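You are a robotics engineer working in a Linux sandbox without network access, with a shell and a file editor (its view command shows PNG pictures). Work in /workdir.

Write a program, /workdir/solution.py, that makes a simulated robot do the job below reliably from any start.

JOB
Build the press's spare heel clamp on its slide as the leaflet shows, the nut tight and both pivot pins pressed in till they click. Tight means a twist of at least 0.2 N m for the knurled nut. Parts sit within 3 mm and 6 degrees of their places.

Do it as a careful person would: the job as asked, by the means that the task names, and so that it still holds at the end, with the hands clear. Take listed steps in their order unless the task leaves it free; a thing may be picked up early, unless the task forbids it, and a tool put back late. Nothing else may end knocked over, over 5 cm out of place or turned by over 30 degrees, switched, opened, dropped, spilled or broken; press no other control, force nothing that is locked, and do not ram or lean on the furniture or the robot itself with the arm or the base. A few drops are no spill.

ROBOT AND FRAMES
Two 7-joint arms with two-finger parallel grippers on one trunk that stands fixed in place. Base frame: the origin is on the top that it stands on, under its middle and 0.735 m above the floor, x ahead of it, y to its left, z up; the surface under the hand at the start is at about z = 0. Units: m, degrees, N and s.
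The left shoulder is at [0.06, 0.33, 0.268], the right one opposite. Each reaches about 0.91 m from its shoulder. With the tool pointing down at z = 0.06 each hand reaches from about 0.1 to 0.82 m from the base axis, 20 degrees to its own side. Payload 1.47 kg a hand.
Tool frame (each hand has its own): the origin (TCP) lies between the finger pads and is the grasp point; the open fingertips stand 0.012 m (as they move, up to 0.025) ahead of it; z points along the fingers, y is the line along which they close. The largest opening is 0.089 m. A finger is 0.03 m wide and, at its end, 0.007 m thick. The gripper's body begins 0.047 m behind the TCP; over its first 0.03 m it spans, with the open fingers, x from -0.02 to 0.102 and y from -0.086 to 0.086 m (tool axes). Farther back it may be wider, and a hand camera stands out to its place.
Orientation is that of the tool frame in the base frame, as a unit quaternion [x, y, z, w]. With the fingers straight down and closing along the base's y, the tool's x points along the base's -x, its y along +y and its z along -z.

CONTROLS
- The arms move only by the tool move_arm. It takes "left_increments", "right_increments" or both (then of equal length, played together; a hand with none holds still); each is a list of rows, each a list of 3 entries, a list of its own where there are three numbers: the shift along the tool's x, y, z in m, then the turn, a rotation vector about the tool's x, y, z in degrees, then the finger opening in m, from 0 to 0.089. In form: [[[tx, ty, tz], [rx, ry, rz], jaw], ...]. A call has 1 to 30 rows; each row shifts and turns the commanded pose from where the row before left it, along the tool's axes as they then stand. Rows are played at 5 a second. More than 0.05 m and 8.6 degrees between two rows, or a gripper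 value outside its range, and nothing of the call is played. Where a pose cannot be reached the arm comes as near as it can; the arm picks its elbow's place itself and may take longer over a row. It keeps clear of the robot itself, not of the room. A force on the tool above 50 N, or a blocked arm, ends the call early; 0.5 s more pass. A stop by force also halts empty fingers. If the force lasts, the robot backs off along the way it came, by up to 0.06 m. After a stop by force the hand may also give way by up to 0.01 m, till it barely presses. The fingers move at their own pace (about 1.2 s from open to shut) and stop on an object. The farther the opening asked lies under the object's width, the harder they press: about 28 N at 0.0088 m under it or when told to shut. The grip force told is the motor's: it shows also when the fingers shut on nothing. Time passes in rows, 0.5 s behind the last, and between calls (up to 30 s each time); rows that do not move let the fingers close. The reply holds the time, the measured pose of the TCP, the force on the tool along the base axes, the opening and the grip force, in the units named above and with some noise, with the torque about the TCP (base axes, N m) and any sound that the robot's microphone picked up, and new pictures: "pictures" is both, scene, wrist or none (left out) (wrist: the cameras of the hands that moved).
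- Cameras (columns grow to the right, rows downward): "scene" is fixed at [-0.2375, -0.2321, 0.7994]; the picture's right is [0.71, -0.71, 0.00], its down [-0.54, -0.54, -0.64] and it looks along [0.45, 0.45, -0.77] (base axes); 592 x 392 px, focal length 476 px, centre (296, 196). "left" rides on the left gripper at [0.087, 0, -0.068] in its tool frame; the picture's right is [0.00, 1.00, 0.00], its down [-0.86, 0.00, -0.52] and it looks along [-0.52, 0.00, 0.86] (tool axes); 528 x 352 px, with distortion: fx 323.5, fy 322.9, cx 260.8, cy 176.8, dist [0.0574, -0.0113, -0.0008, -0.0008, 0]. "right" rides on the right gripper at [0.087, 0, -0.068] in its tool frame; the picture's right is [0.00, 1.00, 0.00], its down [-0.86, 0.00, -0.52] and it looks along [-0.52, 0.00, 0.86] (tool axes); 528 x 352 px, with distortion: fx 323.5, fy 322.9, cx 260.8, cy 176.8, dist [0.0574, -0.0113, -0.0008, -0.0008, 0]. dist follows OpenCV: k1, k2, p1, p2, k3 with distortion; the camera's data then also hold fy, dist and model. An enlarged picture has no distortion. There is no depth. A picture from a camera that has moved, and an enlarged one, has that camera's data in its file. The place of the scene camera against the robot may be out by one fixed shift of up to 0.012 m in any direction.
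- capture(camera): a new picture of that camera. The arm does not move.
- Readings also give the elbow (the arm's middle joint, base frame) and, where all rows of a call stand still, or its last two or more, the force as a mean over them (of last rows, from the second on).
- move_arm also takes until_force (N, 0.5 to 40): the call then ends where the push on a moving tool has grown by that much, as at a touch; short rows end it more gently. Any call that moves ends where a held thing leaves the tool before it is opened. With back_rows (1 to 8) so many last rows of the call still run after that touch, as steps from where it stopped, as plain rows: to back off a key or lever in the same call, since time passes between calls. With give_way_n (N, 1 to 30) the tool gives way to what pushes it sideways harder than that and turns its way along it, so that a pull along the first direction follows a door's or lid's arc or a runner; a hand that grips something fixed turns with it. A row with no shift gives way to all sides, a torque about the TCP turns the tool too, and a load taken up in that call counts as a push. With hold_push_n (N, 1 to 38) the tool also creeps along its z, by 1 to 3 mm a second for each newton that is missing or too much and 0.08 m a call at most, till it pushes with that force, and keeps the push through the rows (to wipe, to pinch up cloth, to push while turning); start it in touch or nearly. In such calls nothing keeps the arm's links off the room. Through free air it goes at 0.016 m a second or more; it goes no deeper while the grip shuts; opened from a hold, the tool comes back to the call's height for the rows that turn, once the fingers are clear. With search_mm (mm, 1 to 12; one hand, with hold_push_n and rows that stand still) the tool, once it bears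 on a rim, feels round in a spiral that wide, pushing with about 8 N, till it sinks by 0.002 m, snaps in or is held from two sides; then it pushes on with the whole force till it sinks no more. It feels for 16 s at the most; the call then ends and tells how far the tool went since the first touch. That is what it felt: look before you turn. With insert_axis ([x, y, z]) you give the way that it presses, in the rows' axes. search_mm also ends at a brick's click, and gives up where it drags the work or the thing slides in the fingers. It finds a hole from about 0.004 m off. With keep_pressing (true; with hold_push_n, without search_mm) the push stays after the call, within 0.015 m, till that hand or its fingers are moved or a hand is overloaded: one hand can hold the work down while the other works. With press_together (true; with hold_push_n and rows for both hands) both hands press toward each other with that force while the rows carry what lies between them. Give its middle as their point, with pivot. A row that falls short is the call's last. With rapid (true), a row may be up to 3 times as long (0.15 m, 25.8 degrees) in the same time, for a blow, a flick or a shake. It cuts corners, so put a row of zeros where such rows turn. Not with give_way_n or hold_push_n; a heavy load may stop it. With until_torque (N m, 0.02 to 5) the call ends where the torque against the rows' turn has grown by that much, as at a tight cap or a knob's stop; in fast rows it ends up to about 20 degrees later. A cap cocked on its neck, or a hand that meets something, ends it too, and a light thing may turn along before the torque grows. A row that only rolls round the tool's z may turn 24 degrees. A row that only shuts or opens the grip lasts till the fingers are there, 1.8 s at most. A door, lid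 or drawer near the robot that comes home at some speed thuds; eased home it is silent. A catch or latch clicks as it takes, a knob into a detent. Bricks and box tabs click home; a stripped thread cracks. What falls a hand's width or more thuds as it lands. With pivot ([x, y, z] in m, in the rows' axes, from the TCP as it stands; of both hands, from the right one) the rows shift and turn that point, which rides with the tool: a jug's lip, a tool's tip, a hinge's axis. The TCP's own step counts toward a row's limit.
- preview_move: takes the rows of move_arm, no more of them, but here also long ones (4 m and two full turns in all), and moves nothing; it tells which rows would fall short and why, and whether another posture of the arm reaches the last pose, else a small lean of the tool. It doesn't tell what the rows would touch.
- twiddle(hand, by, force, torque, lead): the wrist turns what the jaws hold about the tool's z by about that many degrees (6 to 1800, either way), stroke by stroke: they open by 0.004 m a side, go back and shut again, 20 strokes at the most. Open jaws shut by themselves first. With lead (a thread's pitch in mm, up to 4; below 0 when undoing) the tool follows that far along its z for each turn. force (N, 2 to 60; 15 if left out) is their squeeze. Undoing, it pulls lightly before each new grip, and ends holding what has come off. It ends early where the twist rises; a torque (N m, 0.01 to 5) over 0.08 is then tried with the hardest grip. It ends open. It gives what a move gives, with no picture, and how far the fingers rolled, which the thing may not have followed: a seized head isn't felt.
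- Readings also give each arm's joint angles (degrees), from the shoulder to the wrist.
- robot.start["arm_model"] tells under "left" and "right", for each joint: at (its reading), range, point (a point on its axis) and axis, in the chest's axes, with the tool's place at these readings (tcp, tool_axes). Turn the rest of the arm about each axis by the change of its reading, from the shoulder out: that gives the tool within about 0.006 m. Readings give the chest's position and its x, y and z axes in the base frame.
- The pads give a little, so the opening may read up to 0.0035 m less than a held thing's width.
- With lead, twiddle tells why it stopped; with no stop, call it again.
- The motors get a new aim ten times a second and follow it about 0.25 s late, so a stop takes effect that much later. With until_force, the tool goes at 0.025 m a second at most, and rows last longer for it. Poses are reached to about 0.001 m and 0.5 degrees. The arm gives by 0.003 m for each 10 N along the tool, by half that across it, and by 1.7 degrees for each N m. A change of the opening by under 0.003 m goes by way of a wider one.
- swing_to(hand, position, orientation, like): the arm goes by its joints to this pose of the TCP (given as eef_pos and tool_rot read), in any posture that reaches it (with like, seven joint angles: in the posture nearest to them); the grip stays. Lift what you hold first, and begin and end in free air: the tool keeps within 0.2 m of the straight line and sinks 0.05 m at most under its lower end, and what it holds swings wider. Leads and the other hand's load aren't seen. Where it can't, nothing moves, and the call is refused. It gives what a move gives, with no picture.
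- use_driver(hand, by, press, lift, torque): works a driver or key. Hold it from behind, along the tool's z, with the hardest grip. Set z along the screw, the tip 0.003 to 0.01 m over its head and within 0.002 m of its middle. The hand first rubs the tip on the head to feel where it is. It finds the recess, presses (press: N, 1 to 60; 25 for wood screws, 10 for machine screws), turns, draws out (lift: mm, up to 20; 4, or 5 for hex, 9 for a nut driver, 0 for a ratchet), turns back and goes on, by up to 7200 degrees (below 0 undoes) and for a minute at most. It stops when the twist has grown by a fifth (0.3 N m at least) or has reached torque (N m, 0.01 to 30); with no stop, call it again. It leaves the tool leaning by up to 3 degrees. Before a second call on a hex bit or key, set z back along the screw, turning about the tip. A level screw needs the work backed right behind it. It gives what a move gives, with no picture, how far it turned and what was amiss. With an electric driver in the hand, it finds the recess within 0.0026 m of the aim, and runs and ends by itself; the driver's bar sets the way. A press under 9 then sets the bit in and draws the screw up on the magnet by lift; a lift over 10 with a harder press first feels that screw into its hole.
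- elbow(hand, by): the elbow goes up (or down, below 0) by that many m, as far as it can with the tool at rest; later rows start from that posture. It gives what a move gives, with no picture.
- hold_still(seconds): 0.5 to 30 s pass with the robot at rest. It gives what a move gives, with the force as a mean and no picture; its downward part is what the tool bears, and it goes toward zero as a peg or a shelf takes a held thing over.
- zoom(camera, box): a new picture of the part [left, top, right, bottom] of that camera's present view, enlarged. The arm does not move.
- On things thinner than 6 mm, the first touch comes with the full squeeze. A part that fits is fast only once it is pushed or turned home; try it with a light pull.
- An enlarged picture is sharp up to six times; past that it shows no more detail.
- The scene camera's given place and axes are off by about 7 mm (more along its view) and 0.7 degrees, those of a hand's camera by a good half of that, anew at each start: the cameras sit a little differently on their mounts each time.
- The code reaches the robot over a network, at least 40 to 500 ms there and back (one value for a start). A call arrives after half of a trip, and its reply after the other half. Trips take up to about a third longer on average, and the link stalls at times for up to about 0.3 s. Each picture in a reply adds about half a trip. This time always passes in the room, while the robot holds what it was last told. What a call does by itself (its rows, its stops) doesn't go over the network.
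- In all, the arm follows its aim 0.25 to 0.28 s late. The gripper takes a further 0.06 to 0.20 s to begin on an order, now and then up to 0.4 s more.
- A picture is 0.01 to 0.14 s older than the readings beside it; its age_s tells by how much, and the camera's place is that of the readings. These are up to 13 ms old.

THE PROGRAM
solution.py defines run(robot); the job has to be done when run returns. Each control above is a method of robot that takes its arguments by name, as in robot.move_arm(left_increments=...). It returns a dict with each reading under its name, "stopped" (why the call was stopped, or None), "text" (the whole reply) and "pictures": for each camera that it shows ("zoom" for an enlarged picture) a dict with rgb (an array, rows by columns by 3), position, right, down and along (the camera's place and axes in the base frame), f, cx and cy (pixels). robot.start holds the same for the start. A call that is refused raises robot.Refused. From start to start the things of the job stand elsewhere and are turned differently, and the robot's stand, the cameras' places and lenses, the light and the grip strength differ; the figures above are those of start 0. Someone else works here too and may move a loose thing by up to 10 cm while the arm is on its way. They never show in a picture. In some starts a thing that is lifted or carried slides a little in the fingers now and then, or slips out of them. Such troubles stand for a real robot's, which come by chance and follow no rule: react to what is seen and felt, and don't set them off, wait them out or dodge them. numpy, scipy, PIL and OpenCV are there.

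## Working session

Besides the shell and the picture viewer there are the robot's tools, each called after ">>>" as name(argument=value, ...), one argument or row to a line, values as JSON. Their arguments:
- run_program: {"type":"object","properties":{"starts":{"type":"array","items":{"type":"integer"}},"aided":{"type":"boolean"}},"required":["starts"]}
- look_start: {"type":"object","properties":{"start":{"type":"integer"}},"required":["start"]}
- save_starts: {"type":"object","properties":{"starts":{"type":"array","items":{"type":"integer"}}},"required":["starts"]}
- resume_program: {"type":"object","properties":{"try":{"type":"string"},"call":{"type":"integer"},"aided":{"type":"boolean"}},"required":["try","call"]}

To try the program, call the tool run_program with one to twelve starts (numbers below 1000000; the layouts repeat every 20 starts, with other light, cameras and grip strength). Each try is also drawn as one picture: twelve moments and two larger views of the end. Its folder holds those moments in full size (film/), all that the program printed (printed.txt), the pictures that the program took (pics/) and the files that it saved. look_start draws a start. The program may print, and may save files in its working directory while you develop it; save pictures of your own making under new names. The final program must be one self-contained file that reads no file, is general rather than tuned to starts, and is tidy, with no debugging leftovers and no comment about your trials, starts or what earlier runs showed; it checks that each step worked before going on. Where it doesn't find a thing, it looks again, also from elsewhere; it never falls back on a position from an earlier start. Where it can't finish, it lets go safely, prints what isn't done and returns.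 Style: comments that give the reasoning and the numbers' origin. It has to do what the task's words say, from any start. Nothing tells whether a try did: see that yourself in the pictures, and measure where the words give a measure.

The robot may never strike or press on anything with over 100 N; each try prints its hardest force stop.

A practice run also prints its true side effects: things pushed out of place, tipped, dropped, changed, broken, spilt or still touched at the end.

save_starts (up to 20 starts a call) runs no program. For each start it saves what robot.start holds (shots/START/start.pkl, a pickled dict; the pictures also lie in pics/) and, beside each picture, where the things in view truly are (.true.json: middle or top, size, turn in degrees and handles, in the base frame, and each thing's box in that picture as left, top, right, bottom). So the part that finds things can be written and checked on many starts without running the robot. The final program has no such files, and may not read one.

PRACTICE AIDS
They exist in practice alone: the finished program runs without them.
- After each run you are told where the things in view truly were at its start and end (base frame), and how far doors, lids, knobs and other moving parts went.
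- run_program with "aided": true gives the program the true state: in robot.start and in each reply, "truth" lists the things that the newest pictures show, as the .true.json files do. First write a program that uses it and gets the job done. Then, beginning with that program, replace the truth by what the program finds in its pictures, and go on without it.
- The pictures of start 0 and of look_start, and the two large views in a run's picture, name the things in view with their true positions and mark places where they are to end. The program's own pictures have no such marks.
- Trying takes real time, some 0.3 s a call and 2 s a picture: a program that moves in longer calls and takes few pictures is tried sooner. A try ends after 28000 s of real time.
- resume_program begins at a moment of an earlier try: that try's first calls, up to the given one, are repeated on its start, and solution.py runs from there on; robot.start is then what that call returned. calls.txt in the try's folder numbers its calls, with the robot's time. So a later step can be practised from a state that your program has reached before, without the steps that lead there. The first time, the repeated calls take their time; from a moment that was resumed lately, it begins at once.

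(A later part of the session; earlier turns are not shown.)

```bash
cd /workdir && cat src/g_job.py
```

```text
# ---------------------------------------------------------------- the job

HIGH = 330  # a TCP this high clears the leaflet, the tallest thing on the bench
ALL_ROUND = unit(np.array([d for d in itertools.product((-1.0, 0.0, 1.0), repeat=3) if any(d)]))
# In the slide's frame: the walls behind the bench and at its left end, and the back of the bench to the right of the work,
# where things may be as tall as the leaflet.
WALLS = Solid(100).prism(rounded(505, 1500, -1500, 1500, 1), 0, 2000).prism(rounded(-1500, 520, 945, 1500, 1), 0, 2000)
WALLS.prism(rounded(240, 505, -1500, -330, 1), 0, 265)


class Workplace:
    """Both hands and what they know of the bench: getting about, and finding things."""

    def __init__(self, robot):
        self.robot = robot
        self.hands = [Hand(robot, "left"), Hand(robot, "right")]
        self.bench = Bench()
        self.bench.things["wall"] = (WALLS, flat(220, -365))  # till the slide is found, the arms keep within these
        self.slide = None

    # -- getting about

    def other(self, hand):
        return self.hands[hand is self.hands[0]]

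    def collides(self, hand, joints, T, load=None, but=()):
        """Would the arm meet the other arm or the room? With T, the gripper and its load are tested too."""
        other = self.other(hand)
        balls, radii = hand.linkage.balls(joints), Linkage.RADII
        if (norm(balls[:, None] - other.linkage.balls(other.joints)) < radii[:, None] + radii + 15).any():
            return True
        points = (balls[:9, None] + radii[:9, None, None] * ALL_ROUND).reshape(-1, 3)
        if T is not None:
            own = hand_points(round(max(hand.jaw, hand.width)), 5)
            points = np.vstack([points, carry(T, own if load is None else np.vstack([own, load])) - (0, 0, 10)])
        return self.bench.touches(points, but, berth=13)  # half the step between the poses tested along a path

    def follow(self, hand, joints, poses, strict, gripper=True, load=None, but=()):
        """The posture at the end of the poses, or None if the arm would not get there freely.

        At a joint's end the robot swings the elbow in a way that is hard to foretell; `strict` rules that out."""
        strict = strict and not hand.linkage.at_limit(joints)
        leaving = self.collides(hand, joints, None)  # a posture may begin within the safety margins
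        for k, T in enumerate(poses):
            joints = hand.linkage.step_to(joints, T)
            if joints is None or (strict and hand.linkage.at_limit(joints)):
                return None
            if not self.collides(hand, joints, T if gripper else None, load, but):
                leaving = False
            elif not leaving or k >= (2 if strict else 6):
                return None
        return joints

    def route(self, hand, joints, start, goal, strict, load=None, but=()):
        """Corners of a free way up, across and down to the goal, no higher than needed, and the posture there.

        `load` holds a carried part's points in the tool frame."""
        hang = 0 if load is None else max(0, load[:, 2].max() - 25)
        # At 95 the fingertips pass over the other things on the bench, which stand up to 60 tall.
        lowest = 95 + hang if norm(goal[:2, 3] - start[:2, 3]) > 30 else 0
        for height in sorted({max(h, min(start[2, 3], goal[2, 3])) for h in (lowest, 115 + hang, 170 + hang, 250, HIGH + hang)}):
            above_start, above_goal = (flat(z=max(0, height - T[2, 3])) @ T for T in (start, goal))
            corners, posture = [start], joints
            for corner, across in ((above_start, False), (above_goal, True), (goal, False)):
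                if posture is not None and not np.allclose(corners[-1], corner):
                    posture = self.follow(hand, posture, hand.sweep(corners[-1], corner, 25, 14), strict, across, load, but)
                    corners.append(corner)
            if posture is not None:
                return corners[1:] or [goal], posture
        return None, None

    def try_travel(self, hand, goal, strict=True, load=None, but=()):
        corners, _ = self.route(hand, hand.joints, hand.aim, goal, strict, load, but)
        if corners is None or not hand.reaches(corners):
            return False
        hand.parked = False
        step = 40 if load is None else 22  # a carried part is moved gently
        hand.play([T for a, b in zip([hand.aim] + corners, corners) for T in hand.sweep(a, b, step)] + [goal])
        return True

    def travel(self, hand, goal, load=None, but=()):
        if not any(self.try_travel(hand, goal, strict, load, but) for strict in (True, False)):
            _dump(self, side=hand.side, goal=goal, load=load, but=but)  #D
            raise Setback(f"the {hand.side} hand has no free way")

    def raise_elbow(self, hand):
        """The elbow drifts sideways from move to move; this brings it back up."""
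        postures = list(itertools.takewhile(lambda q: not self.collides(hand, q, None), hand.linkage.raising_elbow(hand.joints)))
        if len(postures) > 7:
            rise = hand.linkage.elbow_height(postures[-1]) - hand.linkage.elbow_height(postures[0])
            with contextlib.suppress(self.robot.Refused):
                hand.read(self.robot.elbow(hand=hand.side, by=round(rise / 1000, 4)))
                hand.reset_aim()

    def park(self, hand):
        """Moves the hand up and to its own side, well clear of the other hand's work."""
        work = np.array([carry(self.slide, (x, y, 0))[:2] for x in (-100, 130) for y in (-230, 0, 200, 400)])
        toward, outward = hand.polar(self.slide @ downward())[0], np.sign(hand.shoulder[1])
        twist = np.clip(hand.polar(hand.aim)[3], -100, 100)
        spots = [hand.from_polar([toward + outward * turn, 410, HIGH, twist, 0, 0]) for turn in range(40, 141, 10)]
        spots.sort(key=lambda T: abs(hand.polar(T)[0] - toward) - min(400, norm(work - T[:2, 3]).min()))
        any(self.try_travel(hand, spot, strict) for strict in (True, False) for spot in spots if abs(hand.polar(spot)[0]) < 110)
        hand.parked = True

    def take_turn(self, hand):
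        if not self.other(hand).parked and self.slide is not None:
            self.park(self.other(hand))

    def look_at(self, point, distance, hands=None, slant=10, twist=None, aside=0, span=None):
        """Points a hand camera at the point, about `slant` off the vertical, and returns the hand and its picture.

        With `span`, the picture is enlarged to show just that much all round the point."""
        choices = []
        for hand in hands or self.hands:
            now = hand.polar(hand.aim)
            for yaw, off in itertools.product(range(0, 360, 20), (0, 15, 31)):
                T = downward(yaw=yaw) @ pose(turn=(0, 31 - off, 0))
                T[:3, 3] = point - carry(T @ CAMERA_MOUNT, (aside, 0, distance))
                turn = abs(hand.polar(T)[3] - now[3]) / 200 if twist is None else abs(hand.polar(T)[3] - twist) / 25
                # A wrist high over the shoulder throws the elbow far out behind it.
                cramped = max(0, 300 - norm((carry(T, (0, 0, -247)) - hand.shoulder)[:2])) / 100
                choices.append((hand.strain(T) + abs(off - slant) / 25 + turn + cramped + 0.5 * hand.parked, hand, T))
        choices = [c for c in sorted(choices, key=lambda c: c[0])[:30] if c[0] < np.inf]
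        for strict in (True, False):
            for _, hand, T in choices:
                if not self.bench.touches(carry(T, hand_points(89, 9))):
                    self.take_turn(hand)
                    if self.try_travel(hand, T, strict):
                        if hand.width < 80:
                            hand.grip(89)  # takes the fingers out of the picture's middle
                        return hand, hand.look(span and point + span * ALL_ROUND)
        raise Setback("no camera can get to see that spot")

    # -- finding the fixed things

    def find_slide(self):
        """The scene camera suggests places; a hand camera, kept above the leaflet's height, makes sure."""
        for hand in self.hands:
            hand.rise(max(0, HIGH - hand.T[2, 3]), 40)
        lies = turned(flat())
        scene = View(self.robot.start["pictures"]["scene"])
        spots = [carry(T, (33, 0, 18)) for _, T in find(SLIDE, "slate", lies, scene)]
        spots += [np.array([300.0, y, 18]) for y in (100, -350, 250, -120, -600)]
        seen = []
        for spot in spots:
            if any(norm(spot - old) < 100 for old in seen) or not 120 < spot[0] < 600:
                continue
            seen.append(spot)
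            with contextlib.suppress(Setback):
                for _ in range(2):
                    _, view = self.look_at(spot, 440, slant=0)
                    found = find(SLIDE, "slate", lies, view)
                    if not found:
                        break
                    score, T = found[0]
                    if score > 0.62:
                        self.set_slide(T)
                        return [view, scene]
                    spot = carry(T, (33, 0, 18))
        raise Setback("the slide was not found")

    def set_slide(self, T):
        self.slide = resting(T, flat())
        self.bench.things.update(slide=(SLIDE, self.slide), wall=(WALLS, self.slide))

    def find_leaflet(self, view):
        """Places the leaflet by its dark pictures of the finished clamp (43 up, 76 ahead, 101 aside) and its lines."""
        dark = cv2.morphologyEx(view.mask("black").astype(np.uint8), cv2.MORPH_CLOSE, np.ones((5, 5)))
        dark = cv2.morphologyEx(dark, cv2.MORPH_OPEN, np.ones((7, 7)))
        red, green, found = view.mask("red"), view.mask("green"), [(0, None)]
        for contour in cv2.findContours(dark, cv2.RETR_EXTERNAL, cv2.CHAIN_APPROX_SIMPLE)[0]:
            inside = cv2.fillConvexPoly(np.zeros_like(dark), cv2.convexHull(contour), 1) > 0
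            centre = view.on_level(np.argwhere(inside).mean(0)[::-1], 43)
            if 700 < inside.sum() / view.scale(centre) ** 2 < 8000 and min(red[inside].mean(), green[inside].mean()) > 0.01:
                for aside, yaw in itertools.product((-101, 101), range(-30, 31, 6)):
                    T = flat(*centre[:2], 0, yaw_of(self.slide) + yaw) @ flat(76, aside)
                    T = fit(LEAFLET_GRID, T, [view], (12, 9, 6, 4, 3, 2), (50, 50, 5, 1, 1, 30))
                    found.append((support(LEAFLET_GRID, T, view, pixels=1.8), T))
        score, T = max(found, key=lambda entry: entry[0])
        print('leaflet', round(score, 2), T is not None and xyy(T))  #D
        if score > 0.6:
            self.bench.things["leaflet"] = (LEAFLET, T @ flat(-10) @ LEAFLET_UPRIGHT)  # 10 nearer, to be safe
        return score > 0.6

    def calibrate(self, hand):
        """Finds how the camera really sits on the hand, and where the slide is, from five views round it.

        The slide lies now left, now right in the picture: that tells the camera's roll from the slide's heading."""
        views = []
        twists = [95, 40, 0, -40, -95][::1 if hand.polar(hand.aim)[3] > 0 else -1]
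        for twist, distance, slant, aside in zip(twists, (270, 300, 200, 300, 250), (31, 15, 31, 15, 25), (70, -100, 0, 100, -60)):
            with contextlib.suppress(Setback):
                views.append(self.look_at(carry(self.slide, (30, 0, 18)), distance, [hand], slant, twist, aside)[1])
        others = self.bench.around("slide")
        T = fit(SLIDE, self.slide, views, (9, 7, 5, 4, 3, 2, 1.5, 1, 0.8, 0.8), others=others, mount=True)
        if len(views) < 3 or np.median([support(SLIDE, T, view, others) for view in views]) < 0.5:
            raise Setback(f"the {hand.side} camera's views of the slide do not agree")
        hand.mount_error = inv(views[0].stated) @ views[0].camera
        self.set_slide(T)
```

```bash
cd /workdir && cat src/h_finder.py src/f_parts.py src/y_run.py
```

```text
def settled(solid, T):
    """Takes a fit's small errors in tilt and height out of the pose of a part that rests on the bench or the slide."""
    T = resting(T, flat(z=T[2, 3])) if tilt_of(T) < 3 else T
    if not solid.prisms:
        T = T @ flat(yaw=np.degrees(np.arctan2(T[2, 1], T[2, 0])))  # a round part counts as having its y axis level
    lowest = carry(T, solid.points)[:, 2].min()
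    return flat(z=-lowest if lowest < 2.5 else 18 - lowest if abs(lowest - 18) < 2.5 else 0) @ T


class Finder(Workplace):
    """Keeps track of where the parts are."""

    def __init__(self, robot):
        super().__init__(robot)
        self.parts = clamp_parts()

    def survey(self, retries=2):
        """Notes the slide, the leaflet behind it and the parts that lie on either side of it."""
        try:
            views = self.find_slide()
            further = (self.look_at(carry(self.slide, (150, y, 0)), 440, slant=0)[1] for y in (0, 130, -130))
            if not any(self.find_leaflet(view) for view in itertools.chain(views, further)):
                self.bench.things["leaflet"] = (LEAFLET, self.slide @ flat(260) @ LEAFLET_UPRIGHT)  # at its nearest
            views = views[:1] + [self.look_at(carry(self.slide, (10, y, 0)), 420, slant=0)[1] for y in (290, -180)]
        except (Setback, self.robot.Refused):
            if not retries:
                raise
            return self.survey(retries - 1)
        for view, part in itertools.product(views, self.parts):
            self.sight(part, view)

    def place_of(self, part):
        return self.bench.things.get(part.name, (None, None))[1]

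    def is_spoken_for(self, part, T, view):
        """Is what shows at T another part of that colour, the pin block, or a picture on the leaflet?"""
        alike = [carry(self.place_of(other), other.middle) for other in self.parts
                 if other is not part and other.colour == part.colour and other.name in self.bench.things]
        middle = carry(T, part.middle)
        return (any(norm(np.cross(at - middle, unit(view.eye - middle))) < 15 for at in alike)
                or self.bench.touches(T[None, :3, 3] + (0, 0, 5), only=["pin block"])
                or self.bench.touches(np.linspace(middle, view.eye, 60), only=["leaflet"]))

    def guesses(self, part, view):
        """Lists of poses that the part may have, the likelier kinds first, each with a pose that gives its footing."""
        known = self.place_of(part)
        near, within = (carry(self.slide, (0, 60, 0)), 450) if known is None else (known[:3, 3], 130)
        if known is not None:
            yield known, [fit(part.solid, known, [view], (7, 5, 4), others=self.bench.around(part.name))]
        if part.is_pin:
            for score, block in find(PIN_BLOCK, "wood", turned(flat(), 180), view, near, within + 60)[:1]:
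                if score > 0.75:
                    self.bench.things["pin block"] = (PIN_BLOCK, resting(block, flat()))
                holes = (0,) if part.solid is LAST_PIN else (-52, 52)
                yield flat(z=BLOCK_TOP), [block @ flat(x, 0, BLOCK_TOP) for x in holes]
        else:
            yield flat(), [T for _, T in find(part.solid, part.colour, part.upright, view, near, within)[:3]]

    def sight(self, part, view):
        """Looks in the picture for the part where it was, or standing as it should, and notes where it is."""
        found = [(0, None)]
        for footing, guesses in self.guesses(part, view):
            for T in guesses:
                score, T = refine(part.solid, T, view, others=self.bench.around(part.name, T))
                if not self.is_spoken_for(part, T, view):
                    found = best_first(found + [(score, resting(T, footing))])
            if found[0][0] > 0.75:
                break
        score, T = found[0]
        if score > 0.3: print('  sight', view.k, part.name, round(score, 2), xyy(T)); _mark(view, part.name, T)  #D
        if score > part.proof:
            self.bench.things[part.name] = (part.solid, T)
        return score > part.proof

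    def examine(self, part, guesses, eye):
        """Fits the part to two close pictures from different sides: it may lean on something, or lie on top of it.

        It lies somewhere on the line from the guesses to the eye that saw it."""
        middle, span = carry(guesses[0], part.middle), np.ptp(part.solid.points, axis=0).max() / 2 + 30
        hand, first = self.look_at(middle, 230, slant=10, span=span)
        if hand.mount_error is None:
            self.calibrate(hand)
            first.camera = first.stated @ hand.mount_error
        twist = hand.polar(first.tool)[3]
        views = [first, self.look_at(middle, 230, [hand], 31, twist - np.copysign(90, twist), span=span)[1]]
        score, T = fit_askew(part.solid, guesses, eye, views, self.bench.around(part.name, guesses[0]))
        print('  examine', first.k, part.name, round(score, 2), xyy(guesses[0]), xyy(T)); [_mark(v, part.name, T) for v in views]; _dump(self, guesses=guesses, eye=eye, ks=[v.k for v in views])  #D
        if score > part.proof and not self.is_spoken_for(part, T, first):
            self.bench.things[part.name] = (part.solid, settled(part.solid, T))
        return part.name in self.bench.things

    def suspects(self, part, view):
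        """The likeliest spots in the picture at which the part may have come to rest, each as a few poses."""
        found, over_slide = [], carry(self.slide, (33, 0, 0))
        for lies in part.lies:
            found += find(part.solid, part.colour, lies, view)
            for level in (18, 54) if view.shows(view.project(carry(self.slide, SLIDE.points))).any() else ():
                # On the slide, or on the band's rim.
                found += find(part.solid, part.colour, [flat(z=level) @ lie for lie in lies], view, over_slide, 120)
        print('  cands', view.k, [(round(float(s), 2), xyy(T)) for s, T in best_first(found)[:3]]); [_mark(view, part.name, T) for s, T in best_first(found)[:1]]  #D
        poses = [T for score, T in best_first(found) if score > 0.42 and not self.is_spoken_for(part, T, view)]
        while poses:
            spots = np.array([view.on_level(view.project(carry(T, part.middle)), 0) for T in poses])
            together = norm(spots - spots[0]) < 25
            yield list(itertools.compress(poses, together))[:5]
            poses = list(itertools.compress(poses, ~together))

    def locate(self, part):
        """Looks for the part where it was last seen, then all over the bench, and again from other sides."""
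        self.bench.things.pop(part.name, None)
        seat = self.slide @ part.seat
        spots = [carry(self.slide, (x, y, 0)) for x, y in ((10, -180), (30, 0), (10, 290))]
        if part.last_seen is not None:
            spots.insert(0, part.last_seen * (1, 1, 0))
            if norm(carry(seat, part.solid.points)[:, :2] - part.last_seen[:2]).min() < 30:
                with contextlib.suppress(Setback):
                    if self.examine(part, [seat], seat[:3, 3] + (0, 0, 1000)):
                        return
        for twist in (None, 80, -80):
            examined = []
            for spot in spots:
                with contextlib.suppress(Setback):
                    view = self.look_at(spot, 330, slant=10, twist=twist)[1]
                    if part.is_pin and self.sight(part, view):
                        return
                    for guesses in itertools.islice(self.suspects(part, view), 2):
                        if not any(part.is_near(guesses[0], old, 10, 25) for old in examined):
                            examined.append(guesses[0])
                            if self.examine(part, guesses, view.eye):
                                return
        raise Stuck(f"the {part.name} was not found")
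# ---------------------------------------------------------------- the leaflet's steps

@dataclasses.dataclass(eq=False)
class Grasp:
    tips: np.ndarray  # the tool's frame, moved to the fingertips, in the part's frame
    width: float      # between the shut jaws
    cost: float
    short: float = 0  # the fingers keep the part this far above its seat; it slides the rest of the way
    drags: bool = False  # too far from the centre of mass to lift the part
    taker: "Grasp" = None  # for a part that lies on its back: how the other hand takes it over

    @property
    def tool(self):
        return self.tips @ flat(z=-fingertip(self.width))


@dataclasses.dataclass(eq=False)
class Part:
    name: str
    solid: Solid
    colour: str
    seat: np.ndarray  # its pose on the slide
    symmetry: int     # the turn about its z that leaves it the same; 0 for round parts
    depth: float      # how far above its seat it first meets its stud, boss or hole
    grasps: list
    spare_grasps: list = ()  # good for moving it about, not for seating it
    proud: float = 0  # how far above its seat it rests till it is screwed or pressed down
    wide_berth: tuple = (0, 0, 0)  # sideways offset on the way down, to pass the band's wall
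    last_seen: np.ndarray = None   # where to begin the search for it after a setback

    @property
    def is_pin(self):
        return self.solid in (LAST_PIN, PIVOT_PIN)

    @property
    def proof(self):
        """The share of its edges that a picture must bear out. Glints on bright steel hide many of them."""
        return 0.52 if self.colour == "steel" else 0.62

    @property
    def upright(self):
        return turned(flat(), self.symmetry) if self.symmetry else [flat(z=-self.solid.bounds[0][2])]

    @property
    def lies(self):
        """The ways in which it may come to rest after a fall, each at every heading."""
        if self.symmetry:
            rolls = (90,) if self.solid is TIE_BAR else (90, -90, 180)
            return [self.upright] + [turned(tumbled(self.solid, roll)) for roll in rolls]
        on_head = [[overturned(self.solid)]] if self.solid in (NUT, PIVOT_PIN) else []
        return [self.upright] + on_head + [turned(on_side(self.solid), step=12)]

    @property
    def middle(self):
        return np.mean(self.solid.bounds, axis=0)

    def offset(self, a, b):
        """The least move that takes the part from pose a to one that looks like pose b."""
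        return min((b @ flat(yaw=spin) @ inv(a) for spin in range(0, 360, self.symmetry or 1)), key=lambda T: -np.trace(T))

    def is_near(self, a, b, distance, angle):
        move, middle = self.offset(a, b), carry(a, self.middle)
        return norm(carry(move, middle) - middle) < distance and norm(turn_of(move)) < angle

    def box(self, T, margin):
        low, high = self.solid.bounds
        return carry(T, list(itertools.product(*zip(low - (margin, margin, 0), high + (margin, margin, 0)))))


def on_side(solid):
    """A round part lying on its widest rim, its top toward -x."""
    return pose((0, 0, solid.bounds[1][0]), (0, -90, 0))


def overturned(solid):
    return pose((0, 0, solid.bounds[1][2]), (180, 0, 0))


def tumbled(solid, roll):
    """A flat part rolled about its length by about that much, at rest on the face of its hull nearest to its middle."""
    rolled = pose(turn=(roll, 0, 0))
    outline, z0, z1 = solid.prisms[0][:3]
    moments = cv2.moments(outline.astype(np.float32))
    middle = rolled @ (moments["m10"] / moments["m00"], moments["m01"] / moments["m00"], (z0 + z1) / 2, 1)
    planes = ConvexHull(carry(rolled, solid.points)).equations
    *normal, offset = max(planes[planes[:, 2] < -0.95], key=lambda plane: plane @ middle)
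    return pose((0, 0, -offset), np.degrees(np.cross(normal, (0, 0, -1)))) @ rolled


def toppling(solid, roll):
    """A flat part on its edge, leant by 40 toward its underside. From 27 on, all of them fall over when let go."""
    T = pose(turn=(-np.copysign(40, roll), 0, 0)) @ tumbled(solid, roll)
    return flat(z=-carry(T, solid.points)[:, 2].min()) @ T


def from_above(at, yaw, width, lowest, pitch_cost, cost=0.0):
    """Grasps with the pads' middle line through `at` and the fingers' lowest corner at the height `lowest`.

    They are upright or pitched: a pitched tool gets closer to the arm's own base."""
    grasps = []
    for pitch in (0, -10, 10, -20, 20):
        lean = np.radians(abs(pitch))
        beyond = (at[2] - lowest - 13 * np.sin(lean)) / np.cos(lean)  # 13: half a fingertip, less its rounding
        tips = downward(*at, yaw) @ pose(turn=(0, pitch, 0)) @ flat(z=beyond)
        grasps.append(Grasp(tips, width, cost + pitch_cost * abs(pitch) / 10))
    return grasps


def from_aslant(x, z, width, short):
    """For a round part on its side: taken 60 off the vertical with the camera on top, it is seated 30 off it."""
    return [Grasp(downward(x, 0, z) @ pose(turn=(0, -30, 0)), width, 10, short)]


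def tipping_over(solid, x, z, width):
    """For a round part that stands upside down: it is laid on its side first, from 6 above the bench."""
    return [dataclasses.replace(g, tips=overturned(solid) @ g.tips) for g in from_aslant(x, z, width, 6)]


def fallen_grasps(solid, sideways, endways):
    """From above, on a round part on its side: (z on its axis, width) across it, (z, width, lowest) along it."""
    radius = solid.bounds[1][0]
    grasps = [g for (z, width), yaw in itertools.product(sideways, (0, 180))
              for g in from_above((-z, 0, radius), yaw, width, 3, 1.0)]
    grasps += [g for (z, width, lowest), aside, yaw in itertools.product(endways, (0, -9, 9), (90, -90))
               for g in from_above((-z, aside, lowest + 5), yaw, width, lowest, 1.0, 1 + abs(aside) / 9)[:1]]
    return [Grasp(inv(on_side(solid)) @ grasp.tips, grasp.width, grasp.cost) for grasp in grasps]


def edge_grasps(solid, *spots):
    """From above, across the thickness of a flat part that stands on either edge, at these x."""
    thickness, grasps = solid.prisms[0][2], []
    for roll, x, yaw in itertools.product((90, -90), spots, (0, 180)):
        lie = tumbled(solid, roll)
        top = carry(lie, solid.points[abs(solid.points[:, 0] - x) < 3])[:, 2].max()
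        at = (*carry(lie, (x, 0, thickness / 2))[:2], top - 6)
        grasps += [Grasp(inv(lie) @ g.tips, thickness, g.cost + abs(x - spots[0]) / 20, short=3)
                   for g in from_above(at, yaw, thickness, top - 12, 1.0)]
    return grasps


def from_below(solid, first, second):
    """Either list of grasps mirrored onto a flat part's underside, with an upright one of the other list as taker."""
    mirror = flat(z=solid.prisms[0][2]) @ np.diag([1, 1, -1, 1])
    return [Grasp(mirror @ g.tips @ np.diag([1, -1, 1, 1]), g.width, g.cost, taker=taker)
            for givers, takers in ((first, second), (second, first)) for g, taker in itertools.product(givers, takers)
            if tilt_of(taker.tips) > 179 and g.tips[:3, 0] @ taker.tips[:3, 0] > 0]


def clamp_parts():
    """The parts in the leaflet's order, steps 2 to 8."""
    def arm(name, colour, side):
        def along(*spots):  # (x, y, slant of the line midway between the flanks, width)
            return [g for (x, y, slant, width), yaw in itertools.product(spots, (0, 180))
                    for g in from_above((x, y * side, 7), yaw + slant * side, width, 2.2, 1.0, abs(x - 30) / 20)]

        # The flanks taper, so the pads pinch with their rear edges, and the arm droops unless these lie by its centre
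        # of mass (x = 13.5). Pads that are pitched far begin to touch it 8 further ahead.
        grasps = [g for g in along((30, -1.8, -3.8, 24.2)) if tilt_of(g.tips) > 165] + along((22, -1.1, -4.5, 26))
        solid = make_arm(side)
        spare = along((4, 0.6, -2, 28)) + edge_grasps(solid, 14, -15, 45)
        spare += from_below(solid, along((-7, 0.7, 0, 28)), along((30, -1.8, -3.8, 24.2)))
        spare += [dataclasses.replace(g, drags=True) for g in
                  along((-22, -0.5, 3.6, 27.5), (50, -3, -3.7, 22.3), (68, -4.1, -3.7, 21), (85, -5.2, -3.7, 19.7))]
        return Part(name, solid, colour, flat(20, 68 * side, 18), 360, 11, grasps, spare, wide_berth=(0, 4 * side, 0))

    def pivot_pin(name, side):
        grasps = from_above((0, 0, 9), 0, 17.8, 1, 2.0) + from_aslant(4.6, -2.8, 17.8, 11)
        spare = fallen_grasps(PIVOT_PIN, [(8, 17.8), (0, 17.8), (16, 17.8), (-16, 8)], [(-4, 40, 3)])
        spare += tipping_over(PIVOT_PIN, 0, 25, 8)
        return Part(name, PIVOT_PIN, "black", flat(20, 68 * side, 30), 0, 24, grasps, spare, proud=3)

    # The band is held by its wall: round the bend, where the inner pad rests on its two edges, or by a leg.
    band = [g for way, yaw in itertools.product((0, -30, 30, -55, 55), (-90, 90))
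            for g in from_above((*arc(-61, 0, 34, way, way, 1)[0], 29), way + yaw, 14, 18, 1.0, abs(way) / 100)]
    legs = [[g for yaw in (0, 180) for g in from_above((-77, 36.4 * side, 29), yaw - 1.6 * side, 9.3, 18, 1.0, 1.0)]
            for side in (-1, 1)]
    fallen_band = edge_grasps(BAND, -65, -85) + from_below(BAND, *legs)
    # The bar is held off its middle where the nut would be in the fingers' way.
    bar = [g for x in (0, -24, 24) for yaw in (0, 180) for g in from_above((x, 0, 6), yaw, 19.8, 2.2, 1.2, abs(x) / 60)]
    nut = from_above((0, 0, 11), 0, 27.3, 4, 1.5) + from_aslant(0, 8, 27.3, 0)
    last_pin = from_above((0, 0, 29), 0, 10, 14.5, 0.6) + from_aslant(0, -1, 27.8, 9)
    fallen_nut = fallen_grasps(NUT, [(11, 27.3)], [(9, 18, 8), (9, 18, 18.5)]) + tipping_over(NUT, -4, 9, 27.3)
    ring = from_above((0, 0, 7), 0, 35.6, 2.2, 1.0) + from_aslant(-3, 7, 35.6, 3)
    fallen_ring = fallen_grasps(RING, [(6, 35.6)], [(6, 12, 20)])
    fallen_pin = fallen_grasps(LAST_PIN, [(6, 27.8), (-3, 27.8), (15, 27.8), (29, 10), (-16, 9.8)], [(6, 12, 20.5)])
    return [
        Part("height ring", RING, "brass", flat(0, 0, 18), 0, 8, ring, fallen_ring),
        Part("last pin", LAST_PIN, "steel", flat(0, 0, 30), 0, 20, last_pin, fallen_pin),
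        Part("heel band", BAND, "orange", flat(71, 0, 18), 360, 26, band + legs[0] + legs[1], fallen_band),
        Part("knurled nut", NUT, "brass", flat(71, 0, 28), 0, 16, nut, fallen_nut, proud=8),
        arm("red arm", "red", 1),
        arm("green arm", "green", -1),
        pivot_pin("red arm's pivot pin", 1),
        pivot_pin("green arm's pivot pin", -1),
        Part("tie bar", TIE_BAR, "brass", flat(108, 0, 30, 90), 180, 15, bar, edge_grasps(TIE_BAR, 0, -30, 30)),
    ]
def run(robot):
    job = Assembly(robot)
    to_do = list(job.parts)
    try:
        job.survey()
        to_do = _steps(job, to_do)  #D
        while to_do:
            print('==', to_do[0].name, _NOW[0]); _dump(job, step=to_do[0].name, n=robot._n)  #D
            job.fit_part(to_do[0])
            to_do.pop(0)
        print('== end', _NOW[0])  #D
        to_do = job.inspect(job.parts)
    except (Setback, Stuck, robot.Refused) as trouble:
        print(f"Stopped: {trouble}.")
    job.stand_clear()
    print(f"Not done: {', '.join(part.name for part in to_do)}." if to_do else "The heel clamp is built.")
```

```bash
cd /workdir && cat src/e_motion.py src/a_geom.py src/z_dev.py
```

```text
# ---------------------------------------------------------------- moving

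class Setback(Exception):
    """A step did not go as planned; it may be tried again."""


class Stuck(Exception):
    """The job cannot go on."""


@functools.lru_cache(maxsize=None)
def hand_points(width, margin):
    """Points over the gripper's undersides and flanks, widened sideways by the margin."""
    points = []
    for k, (x0, x1, y0, y1, z0, z1) in enumerate(hand_boxes(width)):
        step, grow, sink = (4.5, margin, 0) if k < 4 else (8, margin, 1) if k < 10 else (22, margin + 6, 6)
        x, y = (np.linspace(a - grow, b + grow, int((b - a + 2 * grow) / step) + 2) for a, b in ((x0, x1), (y0, y1)))
        points += itertools.product(x, y, [z1 + sink] if k < 10 else [z1 + sink, (z0 + z1) / 2, z0])
    return np.array(points)


class Bench:
    """What is known to stand where: name -> (solid, pose)."""

    def __init__(self):
        self.things = {"trunk": (TRUNK, flat())}
        for side, shoulder in SHOULDER.items():
            self.things[side + " base"] = (ARM_BASE, flat(*shoulder[:2]))

    def touches(self, points, but=(), berth=0, only=None):
        """Is any point inside a thing? With a berth, the low things count as boxes that much wider all round."""
        for name, (solid, T) in self.things.items():
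            if name not in but and name in (only or self.things):
                local, (low, high) = carry(inv(T), points), solid.bounds
                grow = berth if high[2] < 100 else 0
                near = ((local > low - (grow, grow, 0)) & (local < high + (grow, grow, 0))).all(1)
                if near.any() and (grow or solid.contains(local[near]).any()):
                    return True
        return False

    def around(self, name, T=None):
        """The things near enough to the named one to hide some of it."""
        place = (self.things[name][1] if T is None else T)[:2, 3]
        return [(solid, T) for other, (solid, T) in self.things.items()
                if other not in (name, "wall", "leaflet") and norm(T[:2, 3] - place) < 200]

    def clearance(self, T, width, but=()):
        """Roughly how much room the gripper has at the pose T: 0 if it would touch something."""
        if carry(T, hand_points(width, -1.5))[:, 2].min() < 0.5:
            return 0
        for margin in (12, 8, 5, 3, 1.5):
            if not self.touches(carry(T, hand_points(width, margin)), but):
                return margin
        return 0


class Linkage:
    """One arm's joints, from the robot's arm model: foretells the postures that the arm takes along a path."""

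    # Balls round the upper arm (3), the forearm (4), the wrist (2), the gripper (2) and the camera.
    RADII = np.array([75, 75, 85, 70, 60, 60, 65, 55, 55, 65, 75, 35])

    def __init__(self, model, chest):
        self.zero, self.limits = np.array(model["at"]), np.array(model["range"])
        self.axes, self.points = np.array(model["axis"]), 1000 * np.array(model["point"]) + chest
        self.tool = pose(1000 * np.array(model["tcp"]) + chest)
        self.tool[:3, :3] = Rotation.from_matrix(np.transpose(model["tool_axes"])).as_matrix()

    def forward(self, joints):
        """The tool's pose, and each joint's axis and a point on it."""
        T, axes, points = np.eye(4), [], []
        for axis, point, angle in zip(self.axes, self.points, joints - self.zero):
            axes.append(T[:3, :3] @ axis)
            points.append(carry(T, point))
            turn = pose(turn=axis * angle)
            turn[:3, 3] = point - turn[:3, :3] @ point
            T = T @ turn
        return T @ self.tool, np.array(axes), np.array(points)

    def jacobian(self, joints):
        T, axes, points = self.forward(joints)
        return T, np.vstack([np.cross(axes, T[:3, 3] - points).T / 1000, axes.T])

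    def step_to(self, joints, goal):
        """The posture that reaches a nearby goal with the least turning, as the robot picks it; None if none does."""
        for _ in range(10):
            T, jacobian = self.jacobian(joints)
            miss = np.r_[(goal[:3, 3] - T[:3, 3]) / 1000, np.radians(turn_of(goal @ inv(T)))]
            if norm(miss) < 0.001:
                return joints
            change = np.degrees(np.linalg.pinv(jacobian) @ miss)
            free = ~(((joints <= self.limits[:, 0]) & (change < 0)) | ((joints >= self.limits[:, 1]) & (change > 0)))
            if not free.all():
                change = np.degrees(np.linalg.pinv(jacobian * free) @ miss)
            joints = np.clip(joints + change / max(1, np.abs(change).max() / 20), *self.limits.T)
        return None

    def at_limit(self, joints):
        return bool(((joints < self.limits[:, 0] + 1) | (joints > self.limits[:, 1] - 1)).any() or abs(joints[6]) > 168)

    def raising_elbow(self, joints):
        """The postures through which the elbow gets to its highest while the tool stays."""
        goal, postures = self.forward(joints)[0], [joints]
        for _ in range(60):
            swivel = 5 * np.linalg.svd(self.jacobian(postures[-1])[1])[2][-1]
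            tries = [self.step_to(postures[-1] + sign * swivel, goal) for sign in (-1, 1)]
            best = max([postures[-1]] + [q for q in tries if q is not None and not self.at_limit(q)], key=self.elbow_height)
            if self.elbow_height(best) < self.elbow_height(postures[-1]) + 0.5:
                break
            postures.append(best)
        return postures

    def elbow_height(self, joints):
        return self.forward(joints)[2][3, 2]

    def balls(self, joints):
        T, axes, (shoulder, _, upper, elbow, wrist, _, _) = self.forward(joints)
        toward_elbow = axes[4] * np.sign(axes[4] @ (elbow - wrist))
        return np.vstack([shoulder + np.outer([0.45, 0.8], upper - shoulder), elbow,
                          wrist + np.outer([310, 210, 105, 0], toward_elbow),
                          carry(T, [(0, 0, -260), (0, 0, -190), (0, 0, -120), (0, 0, -45), (90, 0, -80)])])


class Hand:
    """One arm. Rows act on the commanded pose, which the robot does not report, so it is tracked here as `aim`."""

    SCATTER = 0.6  # the joints settle in steps of about 0.15 degrees: the tool stands this far from its aim

    def __init__(self, robot, side):
        self.robot, self.side, self.shoulder = robot, side, SHOULDER[side]
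        self.jaw, self.mount_error, self.parked, self.clicks = 89, None, False, 0
        self.held = None  # the pose of the part in the jaws, in the tool's frame
        self.linkage = Linkage(robot.start["arm_model"][side], 1000 * np.array(robot.start["chest position"]))
        self.lens = robot.start["pictures"][side]
        self.read(robot.start)
        self.reset_aim()

    def read(self, reply):
        self.reply = reply
        self.T = pose(1000 * np.array(reply[self.side + "_eef_pos"]))
        self.T[:3, :3] = Rotation.from_quat(reply[self.side + "_tool_rot"]).as_matrix()
        self.width = 1000 * np.float64(reply[self.side + "_width"])
        self.force = np.array(reply[self.side + "_wrist_force"])
        self.moment = np.array(reply[self.side + "_moment"])
        self.joints = np.array(reply[self.side + "_joint angles"])
        self.clicks += "snap" in reply["text"] or "click" in reply["text"]

    def reset_aim(self):
        self.aim, self.doubt, self.turn_samples = self.T.copy(), self.SCATTER ** 2, 1

    def correct_aim(self, travel):
        """Averages the scattered readings into the aim (a scalar Kalman filter); only valid without load."""
        self.doubt += (0.003 * travel) ** 2 + 0.01
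        gain = self.doubt / (self.doubt + self.SCATTER ** 2)
        self.doubt *= 1 - gain
        self.turn_samples = min(self.turn_samples + 1, 5)
        miss = inv(self.aim) @ self.T
        self.aim = self.aim @ pose(gain * miss[:3, 3], turn_of(miss) / self.turn_samples)

    def rows(self, poses, jaws):
        steps = [inv(a) @ b for a, b in zip([self.aim] + poses, poses)]
        return {self.side + "_increments": [[np.round(step[:3, 3] / 1000, 7).tolist(), np.round(turn_of(step), 5).tolist(),
                                             float(jaw) / 1000] for step, jaw in zip(steps, jaws)]}

    def play(self, poses, jaws=None, **options):
        """Moves through the poses, one a row. Returns whether a stop that was asked for ended the move."""
        jaws = [self.jaw] * len(poses) if jaws is None else jaws
        for k in range(0, len(poses), 30):
            start, end = self.aim, poses[k:k + 30][-1]
            self.read(self.robot.move_arm(**self.rows(poses[k:k + 30], jaws[k:k + 30]), **options))
            self.jaw = jaws[k:k + 30][-1]
            stopped = self.reply["stopped"] or ""
            miss, travel = inv(end) @ self.T, norm(end[:3, 3] - start[:3, 3])
            # An aim that is turned by 1 degree leads astray by 2 % of the way.
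            astray = norm(miss[:3, 3]) > 5 + 2 * self.doubt ** 0.5 + 0.02 * travel or norm(turn_of(miss)) > 2.5
            if stopped or astray or "search_mm" in options:
                self.reset_aim()
                if not stopped:  # a search that finds nothing leaves the aim anywhere within its spiral
                    self.doubt += options.get("search_mm", 0) ** 2
            else:
                self.aim = end.copy()
                if norm(self.force[:2]) < 2.5 and self.force[2] < 2:
                    self.correct_aim(travel)
            if "left the tool" in stopped:
                raise Setback("it slipped out of the fingers")
            if stopped and options:
                return True
            if stopped or (astray and not options):
                raise Setback(f"the {self.side} hand did not get to its goal {stopped}")
        return False

    def line(self, goal, step, **options):
        """Straight to the goal in rows of at most `step`."""
        change = inv(self.aim) @ goal
        count = int(max(norm(change[:3, 3]) / step, norm(turn_of(change)) / 5)) + 1
        return self.play([self.aim @ pose(s * change[:3, 3], s * turn_of(change))
                          for s in np.arange(1, count + 1) / count], **options)

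    def rise(self, by, step=10, **options):
        return self.line(flat(z=by) @ self.aim, step, **options)

    def grip(self, width):
        self.play([self.aim], [width])

    def holds_twist(self, by, torque):
        """Turns what lies between the jaws with the hardest grip. Did the twist rise to that torque (N m)?"""
        self.read(self.robot.twiddle(hand=self.side, by=by, force=40, torque=torque, lead=1.25))
        self.reset_aim()
        return "torque asked" in (self.reply["stopped"] or "")

    def polar(self, T):
        """A pose as azimuth, radius and height about the shoulder, yaw against the azimuth, and lean (2 numbers).

        Joint 7 ends where that yaw is near 180, so paths in these numbers never run into its stop."""
        dx, dy = T[:2, 3] - self.shoulder[:2]
        azimuth, yaw = np.degrees(np.arctan2(dy, dx)), yaw_of(T @ downward())
        lean = turn_of(flat(yaw=-azimuth) @ T @ inv(downward(yaw=yaw - azimuth)))
        return np.r_[azimuth, np.hypot(dx, dy), T[2, 3], wrap(yaw - azimuth), lean[:2]]

    def from_polar(self, q):
        return flat(*self.shoulder[:2], 0, q[0]) @ pose((q[1], 0, q[2]), (q[4], q[5], 0)) @ downward(yaw=q[3])

    def sweep(self, start, goal, step=40.0, turn=8.0):
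        """Poses on an arc round the shoulder from start (left out) to goal."""
        a, b = self.polar(start), self.polar(goal)
        d = b - a
        way = norm([np.radians(d[0]) * max(a[1], b[1]), d[1], d[2]])
        leaning = norm(d[4:]) + abs(np.radians(d[0])) * max(norm(a[4:]), norm(b[4:]))
        count = int(max(way / step, (abs(d[0] + d[3]) + leaning) / turn)) + 1
        return [self.from_polar(a + d * k / count) for k in range(1, count + 1)]

    def strain(self, T):
        """A cost for an awkward pose: the arm folded (limit 135) or stretched (limit 648), joint 7 near its end,
        or the wrist near the other arm's shoulder."""
        flange = carry(T, (0, 0, -247)) - self.shoulder  # joint 6 lies 247 behind the TCP and 76 aside
        outward = unit(flange * (1, 1, 0))
        stretch = norm(flange - 76 * unit(outward - T[:3, 2] * (outward @ T[:3, 2])))
        twist = abs(self.polar(T)[3])
        gap = norm(flange[:2] + (0, 2 * self.shoulder[1]))
        if stretch > 640 or twist > 165 or gap < 200 or T[2, 2] > -0.3:
            return np.inf
        return (max(0, 150 - stretch) / 15 + max(0, stretch - 400) / 150 + max(0, twist - 125) / 12 + twist / 400
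                + max(0, 280 - gap) / 20)

    def reaches(self, goals):
        """Asks the robot whether it can go through these poses."""
        poses = []
        for goal in goals:
            poses += self.sweep(poses[-1] if poses else self.aim, goal, 150, 60)
        try:
            return "every row is in reach" in self.robot.preview_move(**self.rows(poses, [self.jaw] * len(poses)))["text"]
        except self.robot.Refused:
            return False

    def look(self, at=None):
        """A picture from this hand's camera, enlarged round the given points if there are any."""
        size = np.array(self.lens["rgb"].shape[1::-1])
        low, high = np.zeros(2), size
        if at is not None:
            local = carry(inv(self.T @ CAMERA_MOUNT @ (flat() if self.mount_error is None else self.mount_error)), at)
            pixels = local[:, :2] / np.maximum(local[:, 2:], 1) * self.lens["f"] + (self.lens["cx"], self.lens["cy"])
            half = size * np.clip((np.ptp(pixels, axis=0) / size).max(), 0.25, 1) / 2
            centre = np.clip((pixels.min(0) + pixels.max(0)) / 2, half, size - half)
            low, high = centre - half, centre + half
        reply = self.robot.zoom(camera=self.side, box=[int(round(v)) for v in (*low, *high)])
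        return View(reply["pictures"]["zoom"], self.mount_error, self.T, self.width)


CAMERA_MOUNT = pose((86.5, 0, -68), (0, -31.13, 0)) @ flat(yaw=90)  # columns: right, down, along in tool axes
import contextlib
import dataclasses
import functools
import itertools
from types import SimpleNamespace

import cv2
import numpy as np
from scipy.linalg import expm, logm
from scipy.spatial import ConvexHull
from scipy.spatial.transform import Rotation


# ---------------------------------------------------------------- poses

def pose(at=(0, 0, 0), turn=(0, 0, 0)):
    """4 x 4 pose from a position and a rotation vector."""
    T = np.eye(4)
    T[:3, :3] = cv2.Rodrigues(np.radians(np.asarray(turn, float)))[0]
    T[:3, 3] = at
    return T


def flat(x=0.0, y=0.0, z=0.0, yaw=0.0):
    return pose((x, y, z), (0, 0, yaw))


def downward(x=0.0, y=0.0, z=0.0, yaw=0.0):
    """Tool pose with the fingers straight down and the camera's side toward yaw."""
    return flat(x, y, z, yaw) @ np.diag([1.0, -1.0, -1.0, 1.0])


def inv(T):
    return np.linalg.inv(T)


def carry(T, points):
    return np.asarray(points, float) @ T[:3, :3].T + T[:3, 3]


def turn_of(T):
    return Rotation.from_matrix(T[:3, :3]).as_rotvec(degrees=True)


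def yaw_of(T):
    return np.degrees(np.arctan2(T[1, 0] - T[0, 1], T[0, 0] + T[1, 1]))


def tilt_of(T):
    return np.degrees(np.arccos(np.clip(T[2, 2], -1, 1)))


def resting(T, like):
    """T's place and heading, with the height and the tilt of the pose `like`."""
    return flat(*T[:2, 3], 0, yaw_of(T @ inv(like))) @ flat(*-like[:2, 3]) @ like


def gliding(start, goal, count):
    """Poses from start (left out) to goal; where the two share a point, they turn about it."""
    twist = logm(goal @ inv(start)).real
    return [expm(twist * k / count) @ start for k in range(1, count + 1)]


def wrap(angle):
    return (angle + 180) % 360 - 180


def norm(v):
    return np.linalg.norm(v, axis=-1)


def unit(v):
    return v / np.maximum(norm(v), 1e-9)[..., None]


def arc(x, y, r, start, end, count):
    a = np.radians(np.linspace(start, end, count))
    return np.c_[x + r * np.cos(a), y + r * np.sin(a)]


def rounded(x0, x1, y0, y1, r):
    """Outline of a rectangle with round corners."""
    return np.vstack([arc(x1 - r, y1 - r, r, 0, 90, 7), arc(x0 + r, y1 - r, r, 90, 180, 7),
                      arc(x0 + r, y0 + r, r, 180, 270, 7), arc(x1 - r, y0 + r, r, 270, 360, 7)])
import pickle as _pk, traceback as _tb
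np.set_printoptions(suppress=True,linewidth=200,precision=1)
def xyy(T): return f'({T[0,3]:.1f},{T[1,3]:.1f},{T[2,3]:.1f},{yaw_of(T):.1f}'+(f',tilt{tilt_of(T):.0f})' if tilt_of(T)>2 else ')')
def short(r):
    return ' | '.join(l.split('; the commanded')[0] for l in r['text'].split('\n') if not any(l.startswith(k) for k in ('left', 'right', 'chest', 't:')))
_LOG=[]; _STATES=[]; _NOW=[0]
_look=Hand.look
def _look2(self,at=None):
    v=_look(self,at); v.k=len(_LOG)
    _LOG.append(dict(side=self.side,who=[f.name for f in _tb.extract_stack()[-4:-1]],pic=dict(rgb=cv2.imencode('.png',v.rgb)[1],f=v.f,cx=v.centre[0],cy=v.centre[1],position=v.stated[:3,3]/1000,right=v.stated[:3,0],down=v.stated[:3,1],along=v.stated[:3,2]),mount=self.mount_error,tool=self.T,width=self.width,t=_NOW[0],items=[]))
    return v
Hand.look=_look2
def _mark(view,name,T):
    if hasattr(view,'k') and T is not None: _LOG[view.k]['items'].append((name,T))
def _dump(w,**kw):
    _STATES.append(dict(t=_NOW[0],slide=w.slide,things={n:T for n,(s,T) in w.bench.things.items()},hands=[{k:getattr(h,k) for k in ('T','aim','joints','jaw','width','parked','mount_error')} for h in w.hands],**kw)); print('  STATE',len(_STATES)-1)
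class _Spy:
    def __init__(s,r): s._r=r; s._f=open('trace.txt','w'); s._n=0
    def __getattr__(s,k):
        a=getattr(s._r,k)
        if k in('start','Refused'): return a
        def call(**kw):
            s._n+=1; who='<'.join(f.name for f in _tb.extract_stack()[-2:-5:-1])
            try: r=a(**kw)
            except s._r.Refused as e:
                s._f.write(f'{s._n} {k} {who} REFUSED {e}\n'); raise
            _NOW[0]=r.get('t',_NOW[0])
            side='left' if 'left_increments' in kw or 'left' in (kw.get('hand'),kw.get('camera')) else 'right'
            o={x:y for x,y in kw.items() if 'incr' not in x and x not in('hand','camera','box','insert_axis')}
            if side+'_eef_pos' in r and k!='zoom':
                s._f.write(f"{s._n} t{r['t']} {side[0]} {who} {o or ''} p{1000*np.array(r[side+'_eef_pos'])} F{r[side+'_wrist_force']} M{r[side+'_moment']} w{1000*r[side+'_width']:.1f} q{np.array(r[side+'_joint angles']).round().astype(int)} {short(r)}\n")
                if 'heard' in r['text'] or 'left the tool' in r['text']: print('  SOUND',s._n,r['t'],who,1000*np.array(r[side+'_eef_pos']),short(r)[:150])
            else: s._f.write(f"{s._n} {k} {side[0]} {who} {r['text'][:300] if k!='zoom' and 'every row is in reach' not in r['text'] else len(_LOG)}\n")
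            s._f.flush(); return r
        return call
ONLY=None; DROP={}; ROLL=0
def _steps(job,to_do):
    if ONLY: job.inspect=lambda parts,f=job.inspect:f([p for p in parts if p.name in ONLY])
    return [p for p in to_do if ONLY is None or p.name in ONLY]
_insert=Assembly.insert
def _insert2(self,hand,part,grasp):
    if DROP.get(part.name):
        s=DROP[part.name].pop(0); s=np.random.default_rng().uniform(*s); print('  DROP',round(s,2)); goal=hand.aim.copy(); goal[:2,3]+=s*(self.seat_of(part)[:2,3]-goal[:2,3]); goal[2,3]=max(goal[2,3],95-part.solid.bounds[0][2])
        goal=goal@pose(turn=(np.random.default_rng().choice([-1,1])*ROLL,0,0))
        self.travel(hand,goal,carry(hand.held,part.solid.points[::3])); hand.grip(grasp.width+(40 if ROLL else 10)); raise Setback('dropped on purpose')
    return _insert(self,hand,part,grasp)
Assembly.insert=_insert2
#CONFIG
if DROP:
    _fit=Assembly.fit_part
    def _fit2(self,part):
        try: _fit(self,part)
        except Stuck as e: print('STUCK',e)
    Assembly.fit_part=_fit2
_run=run
def run(robot):
    import sys,io
    out=sys.stdout; sys.stdout=open('dbg.txt','w')
    try: _run(_Spy(robot))
    except Exception:
        _tb.print_exc(file=sys.stdout); out.write('CRASH '+_tb.format_exc()[-100:])
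    finally:
        sys.stdout.close(); sys.stdout=out; _pk.dump(_LOG,open('log.pkl','wb')); _pk.dump(_STATES,open('states.pkl','wb'))
```

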